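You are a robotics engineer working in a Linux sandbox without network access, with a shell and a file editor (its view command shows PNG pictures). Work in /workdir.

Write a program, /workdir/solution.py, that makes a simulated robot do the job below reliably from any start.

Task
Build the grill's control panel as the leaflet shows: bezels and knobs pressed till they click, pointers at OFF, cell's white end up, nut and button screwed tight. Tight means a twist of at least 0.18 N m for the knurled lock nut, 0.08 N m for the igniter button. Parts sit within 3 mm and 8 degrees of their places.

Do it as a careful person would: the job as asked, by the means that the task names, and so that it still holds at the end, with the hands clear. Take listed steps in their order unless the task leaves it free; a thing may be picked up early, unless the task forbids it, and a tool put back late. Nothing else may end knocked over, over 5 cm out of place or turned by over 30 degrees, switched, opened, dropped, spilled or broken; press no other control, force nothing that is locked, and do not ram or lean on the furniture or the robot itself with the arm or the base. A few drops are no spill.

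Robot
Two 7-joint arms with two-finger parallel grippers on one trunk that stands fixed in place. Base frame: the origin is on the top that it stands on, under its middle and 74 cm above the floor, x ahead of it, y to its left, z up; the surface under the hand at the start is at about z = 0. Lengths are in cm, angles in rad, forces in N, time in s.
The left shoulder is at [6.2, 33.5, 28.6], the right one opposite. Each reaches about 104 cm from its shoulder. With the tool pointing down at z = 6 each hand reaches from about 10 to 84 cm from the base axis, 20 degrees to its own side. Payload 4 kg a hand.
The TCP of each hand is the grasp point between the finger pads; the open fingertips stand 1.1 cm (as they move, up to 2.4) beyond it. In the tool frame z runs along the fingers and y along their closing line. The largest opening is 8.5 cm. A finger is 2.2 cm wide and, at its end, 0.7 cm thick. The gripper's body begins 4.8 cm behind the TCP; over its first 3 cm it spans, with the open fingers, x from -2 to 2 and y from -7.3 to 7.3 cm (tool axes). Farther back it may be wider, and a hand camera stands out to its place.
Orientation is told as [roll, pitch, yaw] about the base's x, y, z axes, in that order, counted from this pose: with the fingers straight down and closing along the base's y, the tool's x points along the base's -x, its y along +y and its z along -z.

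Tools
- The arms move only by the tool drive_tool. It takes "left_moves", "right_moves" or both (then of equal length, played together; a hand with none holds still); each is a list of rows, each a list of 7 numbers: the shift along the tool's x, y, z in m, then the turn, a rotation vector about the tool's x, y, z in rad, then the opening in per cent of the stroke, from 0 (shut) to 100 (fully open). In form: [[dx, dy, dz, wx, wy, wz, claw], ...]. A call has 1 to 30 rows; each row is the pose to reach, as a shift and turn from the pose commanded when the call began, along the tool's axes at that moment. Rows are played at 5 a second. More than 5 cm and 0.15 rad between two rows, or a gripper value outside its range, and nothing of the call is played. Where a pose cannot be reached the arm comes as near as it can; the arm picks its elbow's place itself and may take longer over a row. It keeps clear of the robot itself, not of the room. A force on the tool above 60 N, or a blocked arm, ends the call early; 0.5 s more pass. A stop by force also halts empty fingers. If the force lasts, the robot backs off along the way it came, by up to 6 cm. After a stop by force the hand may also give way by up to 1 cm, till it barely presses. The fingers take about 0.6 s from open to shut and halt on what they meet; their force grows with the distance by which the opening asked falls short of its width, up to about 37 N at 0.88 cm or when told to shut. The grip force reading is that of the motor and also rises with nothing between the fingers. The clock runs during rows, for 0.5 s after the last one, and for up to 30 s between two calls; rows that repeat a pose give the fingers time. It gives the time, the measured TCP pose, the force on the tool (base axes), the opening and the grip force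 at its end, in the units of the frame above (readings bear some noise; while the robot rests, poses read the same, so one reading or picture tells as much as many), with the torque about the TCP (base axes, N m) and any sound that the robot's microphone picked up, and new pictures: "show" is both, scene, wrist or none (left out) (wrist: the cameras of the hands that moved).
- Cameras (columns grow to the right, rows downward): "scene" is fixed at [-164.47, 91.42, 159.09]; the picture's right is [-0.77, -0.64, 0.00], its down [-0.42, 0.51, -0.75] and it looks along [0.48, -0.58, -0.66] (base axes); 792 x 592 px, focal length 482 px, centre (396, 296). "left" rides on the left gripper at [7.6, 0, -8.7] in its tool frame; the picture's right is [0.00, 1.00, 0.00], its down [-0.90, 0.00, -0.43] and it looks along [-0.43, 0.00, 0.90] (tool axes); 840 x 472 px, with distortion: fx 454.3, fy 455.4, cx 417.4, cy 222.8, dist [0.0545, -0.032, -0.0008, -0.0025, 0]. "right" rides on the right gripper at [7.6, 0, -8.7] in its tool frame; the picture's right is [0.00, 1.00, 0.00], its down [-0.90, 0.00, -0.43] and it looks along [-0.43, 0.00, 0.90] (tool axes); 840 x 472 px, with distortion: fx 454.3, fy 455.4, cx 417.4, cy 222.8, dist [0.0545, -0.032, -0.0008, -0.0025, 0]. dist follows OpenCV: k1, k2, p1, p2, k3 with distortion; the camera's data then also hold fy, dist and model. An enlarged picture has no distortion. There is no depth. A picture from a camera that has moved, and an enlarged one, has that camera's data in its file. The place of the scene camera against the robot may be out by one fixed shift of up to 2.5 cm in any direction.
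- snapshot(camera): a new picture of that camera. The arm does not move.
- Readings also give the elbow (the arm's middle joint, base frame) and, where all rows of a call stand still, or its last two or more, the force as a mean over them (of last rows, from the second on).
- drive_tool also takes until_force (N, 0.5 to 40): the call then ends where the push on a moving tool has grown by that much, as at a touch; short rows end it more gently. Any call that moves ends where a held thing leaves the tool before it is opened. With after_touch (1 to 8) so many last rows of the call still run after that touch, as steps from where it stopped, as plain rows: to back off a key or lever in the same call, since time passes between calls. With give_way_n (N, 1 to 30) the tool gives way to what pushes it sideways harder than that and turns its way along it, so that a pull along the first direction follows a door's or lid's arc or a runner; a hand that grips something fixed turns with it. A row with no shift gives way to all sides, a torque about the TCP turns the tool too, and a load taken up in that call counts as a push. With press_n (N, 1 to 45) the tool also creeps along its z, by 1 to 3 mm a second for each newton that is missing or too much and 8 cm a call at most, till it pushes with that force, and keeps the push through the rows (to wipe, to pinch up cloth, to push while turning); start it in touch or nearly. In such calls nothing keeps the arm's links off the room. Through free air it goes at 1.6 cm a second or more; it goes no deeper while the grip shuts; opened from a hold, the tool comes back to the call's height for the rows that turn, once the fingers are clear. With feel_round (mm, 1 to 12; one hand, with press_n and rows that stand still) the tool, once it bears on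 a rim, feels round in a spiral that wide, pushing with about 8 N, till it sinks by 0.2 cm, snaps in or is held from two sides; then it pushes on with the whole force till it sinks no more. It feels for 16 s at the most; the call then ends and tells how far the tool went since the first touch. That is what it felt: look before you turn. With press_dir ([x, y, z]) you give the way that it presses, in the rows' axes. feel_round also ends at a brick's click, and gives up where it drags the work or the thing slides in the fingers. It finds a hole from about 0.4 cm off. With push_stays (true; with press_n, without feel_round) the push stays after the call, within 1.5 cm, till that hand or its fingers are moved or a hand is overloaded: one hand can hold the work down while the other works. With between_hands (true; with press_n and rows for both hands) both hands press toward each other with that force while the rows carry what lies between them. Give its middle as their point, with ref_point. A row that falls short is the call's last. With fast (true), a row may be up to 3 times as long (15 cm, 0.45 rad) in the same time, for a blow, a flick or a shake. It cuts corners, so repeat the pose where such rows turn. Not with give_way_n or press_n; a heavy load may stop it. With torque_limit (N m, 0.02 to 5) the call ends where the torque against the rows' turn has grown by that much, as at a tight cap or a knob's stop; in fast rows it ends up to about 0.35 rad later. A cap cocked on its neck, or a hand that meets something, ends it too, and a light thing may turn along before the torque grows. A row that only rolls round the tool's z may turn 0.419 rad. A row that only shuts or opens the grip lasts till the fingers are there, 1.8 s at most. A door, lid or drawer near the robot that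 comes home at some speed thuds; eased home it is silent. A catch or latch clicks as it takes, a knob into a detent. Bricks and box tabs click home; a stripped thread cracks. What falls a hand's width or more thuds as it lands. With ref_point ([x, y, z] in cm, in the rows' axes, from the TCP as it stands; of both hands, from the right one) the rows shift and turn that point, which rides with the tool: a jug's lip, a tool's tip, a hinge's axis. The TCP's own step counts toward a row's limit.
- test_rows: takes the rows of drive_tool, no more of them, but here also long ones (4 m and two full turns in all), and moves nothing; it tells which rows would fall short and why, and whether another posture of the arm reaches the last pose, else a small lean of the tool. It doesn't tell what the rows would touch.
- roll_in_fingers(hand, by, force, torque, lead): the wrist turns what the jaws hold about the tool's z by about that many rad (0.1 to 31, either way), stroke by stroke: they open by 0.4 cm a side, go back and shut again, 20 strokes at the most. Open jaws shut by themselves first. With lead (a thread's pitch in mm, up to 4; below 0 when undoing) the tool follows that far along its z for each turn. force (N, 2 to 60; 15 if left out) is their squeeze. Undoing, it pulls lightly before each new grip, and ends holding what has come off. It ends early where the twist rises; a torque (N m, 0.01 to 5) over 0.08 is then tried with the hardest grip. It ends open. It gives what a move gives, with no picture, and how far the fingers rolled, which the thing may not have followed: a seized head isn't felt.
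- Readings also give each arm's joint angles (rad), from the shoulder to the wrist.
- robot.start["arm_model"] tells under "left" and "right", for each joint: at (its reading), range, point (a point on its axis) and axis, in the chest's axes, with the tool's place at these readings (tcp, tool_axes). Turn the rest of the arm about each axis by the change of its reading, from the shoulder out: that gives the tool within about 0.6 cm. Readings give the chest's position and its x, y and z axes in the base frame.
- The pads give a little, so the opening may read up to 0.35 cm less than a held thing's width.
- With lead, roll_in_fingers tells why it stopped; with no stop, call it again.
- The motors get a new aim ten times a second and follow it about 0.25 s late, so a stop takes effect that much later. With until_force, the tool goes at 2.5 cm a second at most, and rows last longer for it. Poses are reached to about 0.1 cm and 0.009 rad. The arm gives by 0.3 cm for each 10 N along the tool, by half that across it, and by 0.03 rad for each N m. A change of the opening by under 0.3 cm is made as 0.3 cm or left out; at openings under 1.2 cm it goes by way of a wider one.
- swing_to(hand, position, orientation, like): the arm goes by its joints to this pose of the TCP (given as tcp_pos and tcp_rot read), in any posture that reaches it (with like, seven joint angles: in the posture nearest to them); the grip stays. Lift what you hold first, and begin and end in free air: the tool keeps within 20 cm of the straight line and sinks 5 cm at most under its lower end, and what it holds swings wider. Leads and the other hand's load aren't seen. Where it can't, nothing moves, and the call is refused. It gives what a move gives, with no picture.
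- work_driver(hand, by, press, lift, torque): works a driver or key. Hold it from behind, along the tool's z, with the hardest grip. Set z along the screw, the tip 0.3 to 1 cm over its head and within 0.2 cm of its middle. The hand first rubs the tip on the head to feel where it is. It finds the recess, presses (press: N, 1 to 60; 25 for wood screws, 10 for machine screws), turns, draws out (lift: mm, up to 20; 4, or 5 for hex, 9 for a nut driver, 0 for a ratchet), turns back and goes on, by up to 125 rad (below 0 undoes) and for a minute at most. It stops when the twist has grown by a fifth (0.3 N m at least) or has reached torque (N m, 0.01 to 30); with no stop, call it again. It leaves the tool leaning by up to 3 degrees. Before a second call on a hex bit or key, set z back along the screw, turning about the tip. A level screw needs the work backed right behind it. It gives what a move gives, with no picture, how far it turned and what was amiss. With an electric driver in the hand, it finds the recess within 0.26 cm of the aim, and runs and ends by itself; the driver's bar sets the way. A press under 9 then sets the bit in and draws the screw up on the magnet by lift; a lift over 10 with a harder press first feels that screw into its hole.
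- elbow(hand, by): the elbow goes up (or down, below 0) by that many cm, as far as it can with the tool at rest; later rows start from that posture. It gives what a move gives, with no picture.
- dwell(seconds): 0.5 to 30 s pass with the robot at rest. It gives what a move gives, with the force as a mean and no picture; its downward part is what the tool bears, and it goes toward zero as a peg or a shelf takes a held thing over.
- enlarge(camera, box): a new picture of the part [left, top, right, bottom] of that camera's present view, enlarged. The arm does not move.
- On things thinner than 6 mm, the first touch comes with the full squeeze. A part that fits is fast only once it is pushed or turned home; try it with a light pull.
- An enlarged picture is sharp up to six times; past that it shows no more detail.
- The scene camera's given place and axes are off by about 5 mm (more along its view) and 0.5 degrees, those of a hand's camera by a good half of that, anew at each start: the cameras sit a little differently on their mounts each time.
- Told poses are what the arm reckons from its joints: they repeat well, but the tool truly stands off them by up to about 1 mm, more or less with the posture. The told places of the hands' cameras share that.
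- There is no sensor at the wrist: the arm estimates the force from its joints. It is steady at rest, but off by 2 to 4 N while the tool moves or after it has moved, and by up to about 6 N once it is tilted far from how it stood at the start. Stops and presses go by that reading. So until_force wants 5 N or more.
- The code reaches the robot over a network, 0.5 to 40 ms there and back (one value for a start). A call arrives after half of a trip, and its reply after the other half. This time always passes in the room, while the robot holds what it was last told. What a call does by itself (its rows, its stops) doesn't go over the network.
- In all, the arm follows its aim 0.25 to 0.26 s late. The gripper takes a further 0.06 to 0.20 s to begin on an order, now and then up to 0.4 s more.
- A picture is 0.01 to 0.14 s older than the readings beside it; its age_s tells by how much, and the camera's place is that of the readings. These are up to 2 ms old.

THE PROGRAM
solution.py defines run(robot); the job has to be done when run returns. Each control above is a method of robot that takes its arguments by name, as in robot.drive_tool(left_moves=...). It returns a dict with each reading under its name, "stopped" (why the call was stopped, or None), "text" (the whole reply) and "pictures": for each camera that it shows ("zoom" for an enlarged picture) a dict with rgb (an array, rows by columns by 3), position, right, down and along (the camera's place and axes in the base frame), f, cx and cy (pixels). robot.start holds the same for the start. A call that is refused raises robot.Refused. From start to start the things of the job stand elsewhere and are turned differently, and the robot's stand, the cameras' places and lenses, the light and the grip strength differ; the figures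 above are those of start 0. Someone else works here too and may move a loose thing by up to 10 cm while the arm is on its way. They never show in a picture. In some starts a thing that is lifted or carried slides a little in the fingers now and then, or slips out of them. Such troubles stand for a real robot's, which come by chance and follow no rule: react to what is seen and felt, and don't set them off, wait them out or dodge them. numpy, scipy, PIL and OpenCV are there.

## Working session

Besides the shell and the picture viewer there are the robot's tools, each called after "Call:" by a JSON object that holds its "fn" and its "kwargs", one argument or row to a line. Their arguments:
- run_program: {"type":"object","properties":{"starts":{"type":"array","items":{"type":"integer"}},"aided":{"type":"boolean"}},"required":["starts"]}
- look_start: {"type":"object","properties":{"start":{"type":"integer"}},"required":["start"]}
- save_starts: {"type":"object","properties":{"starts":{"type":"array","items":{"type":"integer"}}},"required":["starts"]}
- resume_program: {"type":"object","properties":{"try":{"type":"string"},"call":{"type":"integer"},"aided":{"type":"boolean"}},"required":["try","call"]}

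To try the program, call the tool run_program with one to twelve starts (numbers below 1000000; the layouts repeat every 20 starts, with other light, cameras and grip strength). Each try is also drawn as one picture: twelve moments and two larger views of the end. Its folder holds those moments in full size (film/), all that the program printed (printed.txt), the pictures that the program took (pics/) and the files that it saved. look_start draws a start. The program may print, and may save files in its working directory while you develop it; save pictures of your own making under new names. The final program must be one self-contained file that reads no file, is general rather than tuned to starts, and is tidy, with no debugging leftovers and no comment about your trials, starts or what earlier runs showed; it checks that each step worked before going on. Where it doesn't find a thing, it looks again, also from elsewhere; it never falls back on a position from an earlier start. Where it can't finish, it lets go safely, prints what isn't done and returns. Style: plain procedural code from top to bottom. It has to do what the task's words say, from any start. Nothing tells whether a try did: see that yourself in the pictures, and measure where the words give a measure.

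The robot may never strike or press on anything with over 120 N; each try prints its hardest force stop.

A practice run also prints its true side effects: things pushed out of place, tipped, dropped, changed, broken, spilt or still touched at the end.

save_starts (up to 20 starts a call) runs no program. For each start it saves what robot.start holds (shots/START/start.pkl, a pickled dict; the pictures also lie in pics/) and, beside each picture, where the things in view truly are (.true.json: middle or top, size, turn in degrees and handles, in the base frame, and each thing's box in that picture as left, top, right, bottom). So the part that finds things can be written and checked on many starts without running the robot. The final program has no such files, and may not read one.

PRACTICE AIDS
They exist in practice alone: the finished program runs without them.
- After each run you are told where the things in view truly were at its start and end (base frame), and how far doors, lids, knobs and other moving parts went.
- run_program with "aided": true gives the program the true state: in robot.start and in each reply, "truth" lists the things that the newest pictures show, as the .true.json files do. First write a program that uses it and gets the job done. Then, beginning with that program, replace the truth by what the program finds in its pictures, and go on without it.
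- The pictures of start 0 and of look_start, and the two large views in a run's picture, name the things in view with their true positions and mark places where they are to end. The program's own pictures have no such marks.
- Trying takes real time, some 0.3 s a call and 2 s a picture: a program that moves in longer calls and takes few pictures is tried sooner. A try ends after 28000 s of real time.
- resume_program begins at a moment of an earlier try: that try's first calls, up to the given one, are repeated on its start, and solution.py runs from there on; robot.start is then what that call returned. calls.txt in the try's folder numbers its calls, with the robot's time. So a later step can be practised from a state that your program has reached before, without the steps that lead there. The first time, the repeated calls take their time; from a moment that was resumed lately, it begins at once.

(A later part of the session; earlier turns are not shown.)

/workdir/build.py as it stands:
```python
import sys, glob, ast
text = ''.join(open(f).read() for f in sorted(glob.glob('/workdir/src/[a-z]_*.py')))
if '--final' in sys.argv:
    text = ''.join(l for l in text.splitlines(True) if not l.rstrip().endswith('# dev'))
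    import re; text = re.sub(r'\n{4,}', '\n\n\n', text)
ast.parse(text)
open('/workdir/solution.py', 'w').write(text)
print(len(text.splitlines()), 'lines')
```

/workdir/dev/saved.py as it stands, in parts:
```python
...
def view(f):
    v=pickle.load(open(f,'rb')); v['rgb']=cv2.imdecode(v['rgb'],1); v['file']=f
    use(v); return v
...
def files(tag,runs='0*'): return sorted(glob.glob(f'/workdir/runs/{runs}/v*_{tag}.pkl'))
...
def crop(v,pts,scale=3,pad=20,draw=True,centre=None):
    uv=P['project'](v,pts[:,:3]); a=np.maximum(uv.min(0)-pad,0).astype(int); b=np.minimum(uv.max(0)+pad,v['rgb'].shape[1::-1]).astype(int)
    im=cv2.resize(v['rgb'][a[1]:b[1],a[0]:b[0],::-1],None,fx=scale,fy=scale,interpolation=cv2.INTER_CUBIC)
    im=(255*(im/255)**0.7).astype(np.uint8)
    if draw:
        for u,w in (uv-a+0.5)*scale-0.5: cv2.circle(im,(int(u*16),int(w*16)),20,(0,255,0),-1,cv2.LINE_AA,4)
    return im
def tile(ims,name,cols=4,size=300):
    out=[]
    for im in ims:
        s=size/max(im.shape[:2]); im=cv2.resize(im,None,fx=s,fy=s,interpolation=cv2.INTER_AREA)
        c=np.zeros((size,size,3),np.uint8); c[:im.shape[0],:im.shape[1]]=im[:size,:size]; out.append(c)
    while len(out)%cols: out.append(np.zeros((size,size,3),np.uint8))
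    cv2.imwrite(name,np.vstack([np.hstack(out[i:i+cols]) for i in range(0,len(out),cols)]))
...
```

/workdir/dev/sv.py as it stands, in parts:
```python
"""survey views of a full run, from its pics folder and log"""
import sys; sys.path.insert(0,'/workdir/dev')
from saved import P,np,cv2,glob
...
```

View /tmp/t.png

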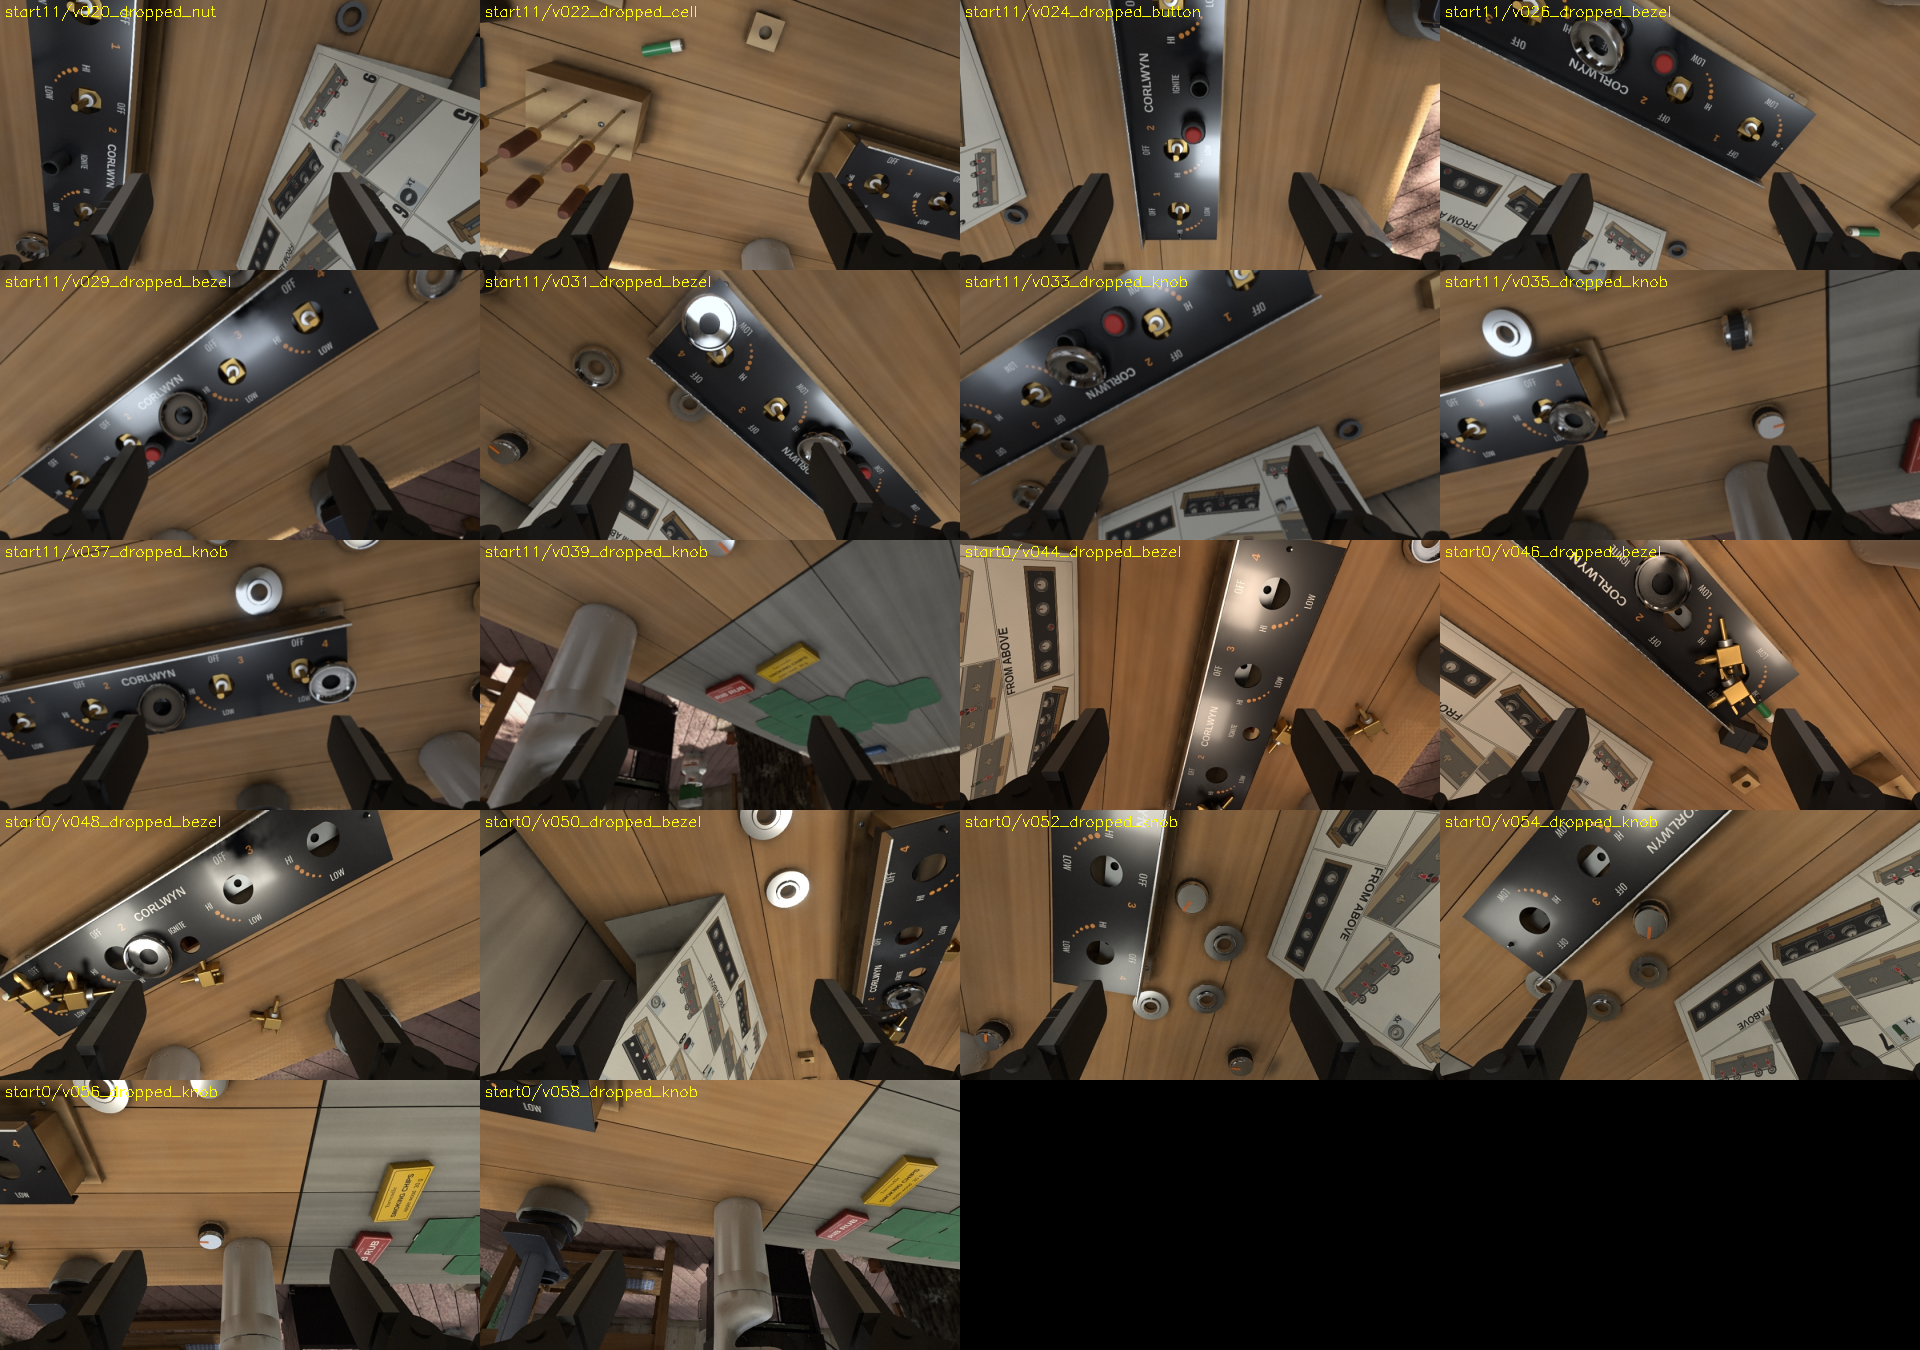

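```bash
cd /workdir
cat > /tmp/d2.py <<'E'
import sys; sys.path.insert(0,'/workdir/dev')
from saved import *
ims=[];last=None
for f in sorted(files('fallen_*','023*'),key=lambda f:(f.split('_')[-1],f)):
    v=view(f); c=np.array(v['centre'])
    if v['tool'][2]>25 or (last is not None and (c==last).all()): continue
    last=c; t=[t for t in v['truth'] or [] if np.allclose(t['centre'],c,atol=.3)]
    im=crop(v,c+np.array([[4,4,0],[-4,-4,0],[4,-4,0],[-4,4,0]])*0.8,scale=1,pad=5,draw=False)
    im=cv2.resize(im,(190,190)); cv2.putText(im,'%s %s z%.1f t%s'%(f.split('start')[1].split('/')[0],f.split('/')[-1][1:4],c[2],t[0]['tilt'] if t else '?'),(2,12),0,0.45,(0,255,255),1); ims.append(im)
print(len(ims)); tile(ims,'/tmp/t.png',cols=9,size=190)
E
python3 /tmp/d2.py
```

```text
51
```

View /tmp/t.png

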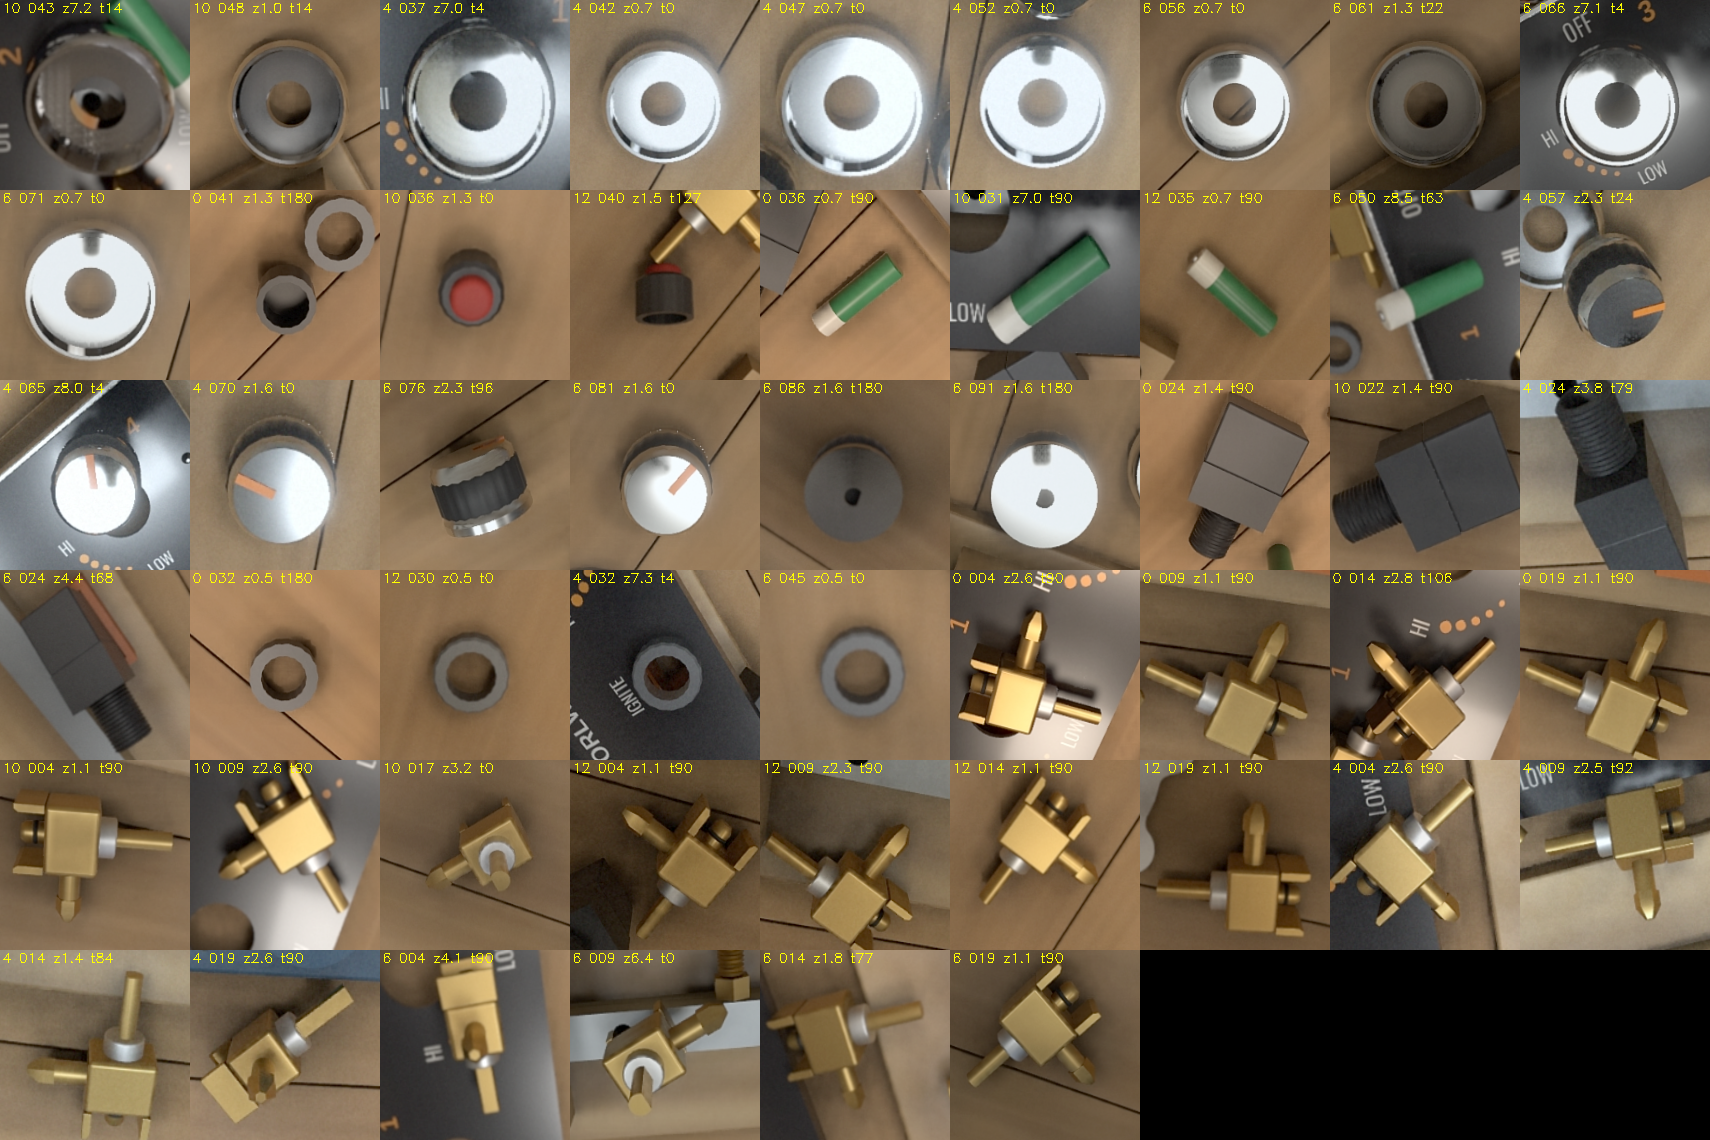

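```bash
cd /workdir && python3 build.py && wc -l solution.py src/*.py && cat src/a_head.py src/b_motion.py
```

```text
1451 lines
  1451 solution.py
    44 src/a_head.py
   184 src/b_motion.py
   149 src/c_parts.py
   292 src/d_vision.py
   132 src/e_room.py
   221 src/f_survey.py
   429 src/g_work.py
  2902 total
"""Builds the grill's control panel on its jig, in the leaflet's order.

Lengths are in cm, angles in rad. A tool pose is (x, y, z, yaw, pitch); the pitch is about the closing line.
"""
import itertools
import math

import cv2
import numpy as np
from scipy import ndimage
from scipy.optimize import least_squares
from scipy.spatial.distance import cdist
from scipy.spatial.transform import Rotation
import pickle, os, json, time  # dev
LOG = open('log.txt', 'w')  # dev
def log(*a): print(f"[{world['now']['clock']:.0f}]" if 'now' in world else '', *[np.round(v, 3).tolist() if isinstance(v, (np.ndarray, float, np.floating)) else v for v in a], file=LOG, flush=True)  # dev

TAU = 2 * math.pi
SIDE = {'left': 1, 'right': -1}
OTHER = {'left': 'right', 'right': 'left'}
FULL_OPENING = 8.5
WRIST = 31.0
UPPER_ARM, FOREARM = 42.1, 31.4
HIGH = 40.0

world = {}


class Unfinished(Exception):
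    """The job cannot go on; the message says why."""

NAMES = {'valve': 'gas valve', 'module': 'igniter module', 'cell': 'igniter cell', 'nut': 'knurled lock nut', 'button': 'igniter button', 'bezel': 'knob bezel', 'knob': 'control knob', 'panel': 'control panel'}  # dev
HEIGHT = {'valve': 6.4, 'module': 7.4, 'cell': 5, 'nut': 1, 'button': 2.5, 'bezel': 1.3, 'knob': 3.2, 'panel': 3.3}  # dev
TRUTH, SAVED = {}, []  # dev
def true_place(t, kind):  # dev
    a = math.radians(t['yaw']) + math.pi / 2; back = {'valve': 1.2, 'panel': 2.9}.get(kind, 0)  # dev
    return np.array([t['centre'][0] - back * math.cos(a), t['centre'][1] - back * math.sin(a), t['centre'][2] - HEIGHT[kind] / 2, a]), t['tilt']  # dev
def versus_truth(kind, place, fresh=False):  # dev
    all_ = [true_place(t, kind) for t in (world['now'].get('truth', []) if fresh else TRUTH.values()) if t['name'] == NAMES[kind]]  # dev
    if not all_: return ''  # dev
    p, tilt = min(all_, key=lambda q: np.linalg.norm(q[0][:2] - place[:2])); e = place - p; e[3] = wrap(e[3] * 2) / 2 if kind == 'module' else wrap(e[3]) * ('keyed' in PARTS[kind])  # dev
    return f'ERR {np.round(e, 2).tolist()} tilt {tilt}'  # dev
def save(tag, view, **more):  # dev
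    SAVED.append(tag); pickle.dump(dict({k: v for k, v in view.items() if k not in ('colours', 'soft')}, rgb=cv2.imencode('.png', view['rgb'])[1], tag=tag, truth=world['now'].get('truth'), mount=world['mount'], wood=world['wood'], **more), open(f'v{len(SAVED):03d}_{tag}.pkl', 'wb'))  # dev


# ---------------------------------------------------------------- the arms

def wrap(angle):
    return (angle + math.pi) % TAU - math.pi


def turned(yaw=0.0, pitch=0.0, roll=0.0):
    return Rotation.from_euler('xyz', [roll, pitch, yaw]).as_matrix()


def tool_axes(pose):
    return turned(*pose[3:]) * [-1.0, 1.0, -1.0]


def frame(origin, axes):
    """Origins and axes as 4 by 4 matrices."""
    matrix = np.zeros((*np.shape(axes)[:-2], 4, 4))
    matrix[..., :3, :3], matrix[..., :3, 3], matrix[..., 3, 3] = axes, origin, 1
    return matrix


def place_frame(place):
    return frame(place[:3], turned(place[3]))


def tool_frame(pose):
    return frame(pose[:3], tool_axes(pose))


def out_of(matrix, points):
    return points @ np.swapaxes(matrix[..., :3, :3], -1, -2) + matrix[..., None, :3, 3]


def into(matrix, points):
    return (points - matrix[:3, 3]) @ matrix[:3, :3]


def heading(yaw):
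    return np.array([math.cos(yaw), math.sin(yaw)])


def fingertip(opening):
    """How far the fingertips stand beyond the TCP."""
    return math.sqrt(5.71 ** 2 - (opening / 2 - 0.49) ** 2) - 3.2


def claw(opening):
    return float(min(100, 100 * opening / FULL_OPENING))


def shoulder(hand):
    return np.array(world['shoulders'][hand])


def wrist(hand, pose):
    """The wrist's place, counted from the shoulder."""
    lean = WRIST * math.sin(pose[4]) * heading(pose[3])
    return np.array([pose[0] + lean[0], pose[1] + lean[1], pose[2] + WRIST * math.cos(pose[4])]) - shoulder(hand)


def azimuth(hand, pose):
    x, y, _ = wrist(hand, pose)
    return math.atan2(y, x)


def twist(hand, pose):
    """The tool's yaw against the arm; the last joint ends near 0 and near a full turn."""
    return (pose[3] - azimuth(hand, pose)) % TAU


def wound(hand, pose):
    """The same pose, its yaw counted so that the last joint stays within its range."""
    return np.array([*pose[:3], azimuth(hand, pose) + twist(hand, pose), pose[4]], float)


def note(reply):
    world['now'].update(reply)
    world['heard'] += [line for line in reply['text'].splitlines() if line.startswith('heard')]
    if any(line.startswith('heard') for line in reply['text'].splitlines()): log(world['heard'][-1])  # dev
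    return reply


def reading(hand, name):
    return world['now'][hand + '_' + name]


def measured(hand):
    """The tool's (x, y, z, yaw, pitch, roll), its yaw counted as the wrist is wound."""
    roll, pitch, yaw = reading(hand, 'tcp_rot')
    pose = np.array([*reading(hand, 'tcp_pos'), yaw, pitch, roll], float)
    joints = reading(hand, 'joint angles')
    about = azimuth(hand, pose) + math.pi - SIDE[hand] * (joints[6] + joints[4] * math.cos(joints[5]))
    pose[3] = about + wrap(yaw - about)
    return pose


def here(hand):
    return measured(hand)[:5]


def raised(pose, by):
    return np.array(pose, float) + [0, 0, by, 0, 0]


def rows_to(hand, poses, opening):
    now = measured(hand)
    axes, rows, turn = tool_axes(now), [], np.zeros(3)
    for pose in np.array(poses, float):
        short = Rotation.from_matrix(axes.T @ tool_axes(pose)).as_rotvec()
        turns = [short * (1 + k * TAU / (np.linalg.norm(short) + 1e-9)) for k in (-1, 0, 1)]
        turn = turns[np.argmin(np.linalg.norm(turns - turn, axis=1))]
        rows.append([*(axes.T @ (pose[:3] - now[:3]) / 100).tolist(), *turn.tolist(), claw(opening)])
    return {hand + '_moves': rows}


def in_steps(start, poses, step):
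    steps = []
    for end in np.array(poses, float):
        change = end - start
        count = math.ceil(max(np.linalg.norm(change[:3]) / step, np.linalg.norm(change[3:]) / 0.12, 1e-6))
        steps += [start + change * k / count for k in range(1, count + 1)]
        start = end
    return steps


def move(robot, hand, poses, opening, step=3.5, **options):
    """Goes through the poses in straight lines; False if something stopped the hand."""
    world['opening'][hand] = opening
    steps = in_steps(here(hand), poses, step)
    while steps:
        count = min(24, len(steps))
        reply = note(robot.drive_tool(**rows_to(hand, steps[:count], opening), **options))
        if reply['stopped']:
            if options.get('until_force') != 6 or 'as was asked' not in reply['stopped']: log('  STOP', hand, reply['stopped'][:90], here(hand), steps[count - 1])  # dev
            return False
        steps = in_steps(here(hand), steps[count:], 1.3 * step) if steps[count:] else []
    return True


def settle(robot, hand, pose, opening):
    """Takes out what is left between the measured pose and the wanted one."""
    for _ in range(3):
        miss = measured(hand) - [*pose, 0.0]
        if np.abs(miss[:3]).max() < 0.035 and np.abs(wrap(miss[3:])).max() < 0.003:
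            break
        move(robot, hand, [pose], opening)
    return np.linalg.norm(here(hand)[:3] - pose[:3]) < 0.3 and np.abs(wrap(here(hand)[3:] - pose[3:])).max() < 0.025


def natural_joints(hand, pose):
    """The posture with the elbow straight above the line from shoulder to wrist."""
    reach = wrist(hand, pose)
    length = np.linalg.norm(reach)
    bend = math.acos(np.clip((length ** 2 - UPPER_ARM ** 2 - FOREARM ** 2) / (2 * UPPER_ARM * FOREARM), -1, 1))
    lean = math.acos(reach[2] / length) - math.atan2(FOREARM * math.sin(bend), UPPER_ARM + FOREARM * math.cos(bend))
    return [-SIDE[hand] * azimuth(hand, pose), lean, 0.0, bend, 0.0, math.pi - lean - bend,
            SIDE[hand] * (math.pi - twist(hand, pose))]


def swing(robot, hand, pose):
    try:
        note(robot.swing_to(hand=hand, position=[float(v) for v in pose[:3]],
                            orientation=[0.0, float(pose[4]), float(wrap(pose[3]))],
                            like=[float(v) for v in natural_joints(hand, pose)]))
    except robot.Refused as why:
        log('swing refused', hand, np.array(pose), why)  # dev
        return False
    return np.linalg.norm(here(hand)[:3] - pose[:3]) < 1.0


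def arc(hand, start, end, z):
    """Poses at height z from one pose to another: nearly straight, but round the shoulder."""
    a, b = wrist(hand, start)[:2], wrist(hand, end)[:2]
    least = min(26.0, np.linalg.norm(a), np.linalg.norm(b))
    count = math.ceil(max(np.linalg.norm(b - a) / 9, abs(end[3] - start[3]) / 0.9, 1))
    poses = []
    for t in np.linspace(0, 1, count + 1):
        yaw, pitch = start[3:] + t * (end[3:] - start[3:])
        turn = azimuth(hand, start) + t * (azimuth(hand, end) - azimuth(hand, start))
        place = shoulder(hand)[:2] + max(least, np.linalg.norm(a + t * (b - a))) * heading(turn)
        poses.append(np.array([*(place - WRIST * math.sin(pitch) * heading(yaw)), z, yaw, pitch]))
    return poses
```

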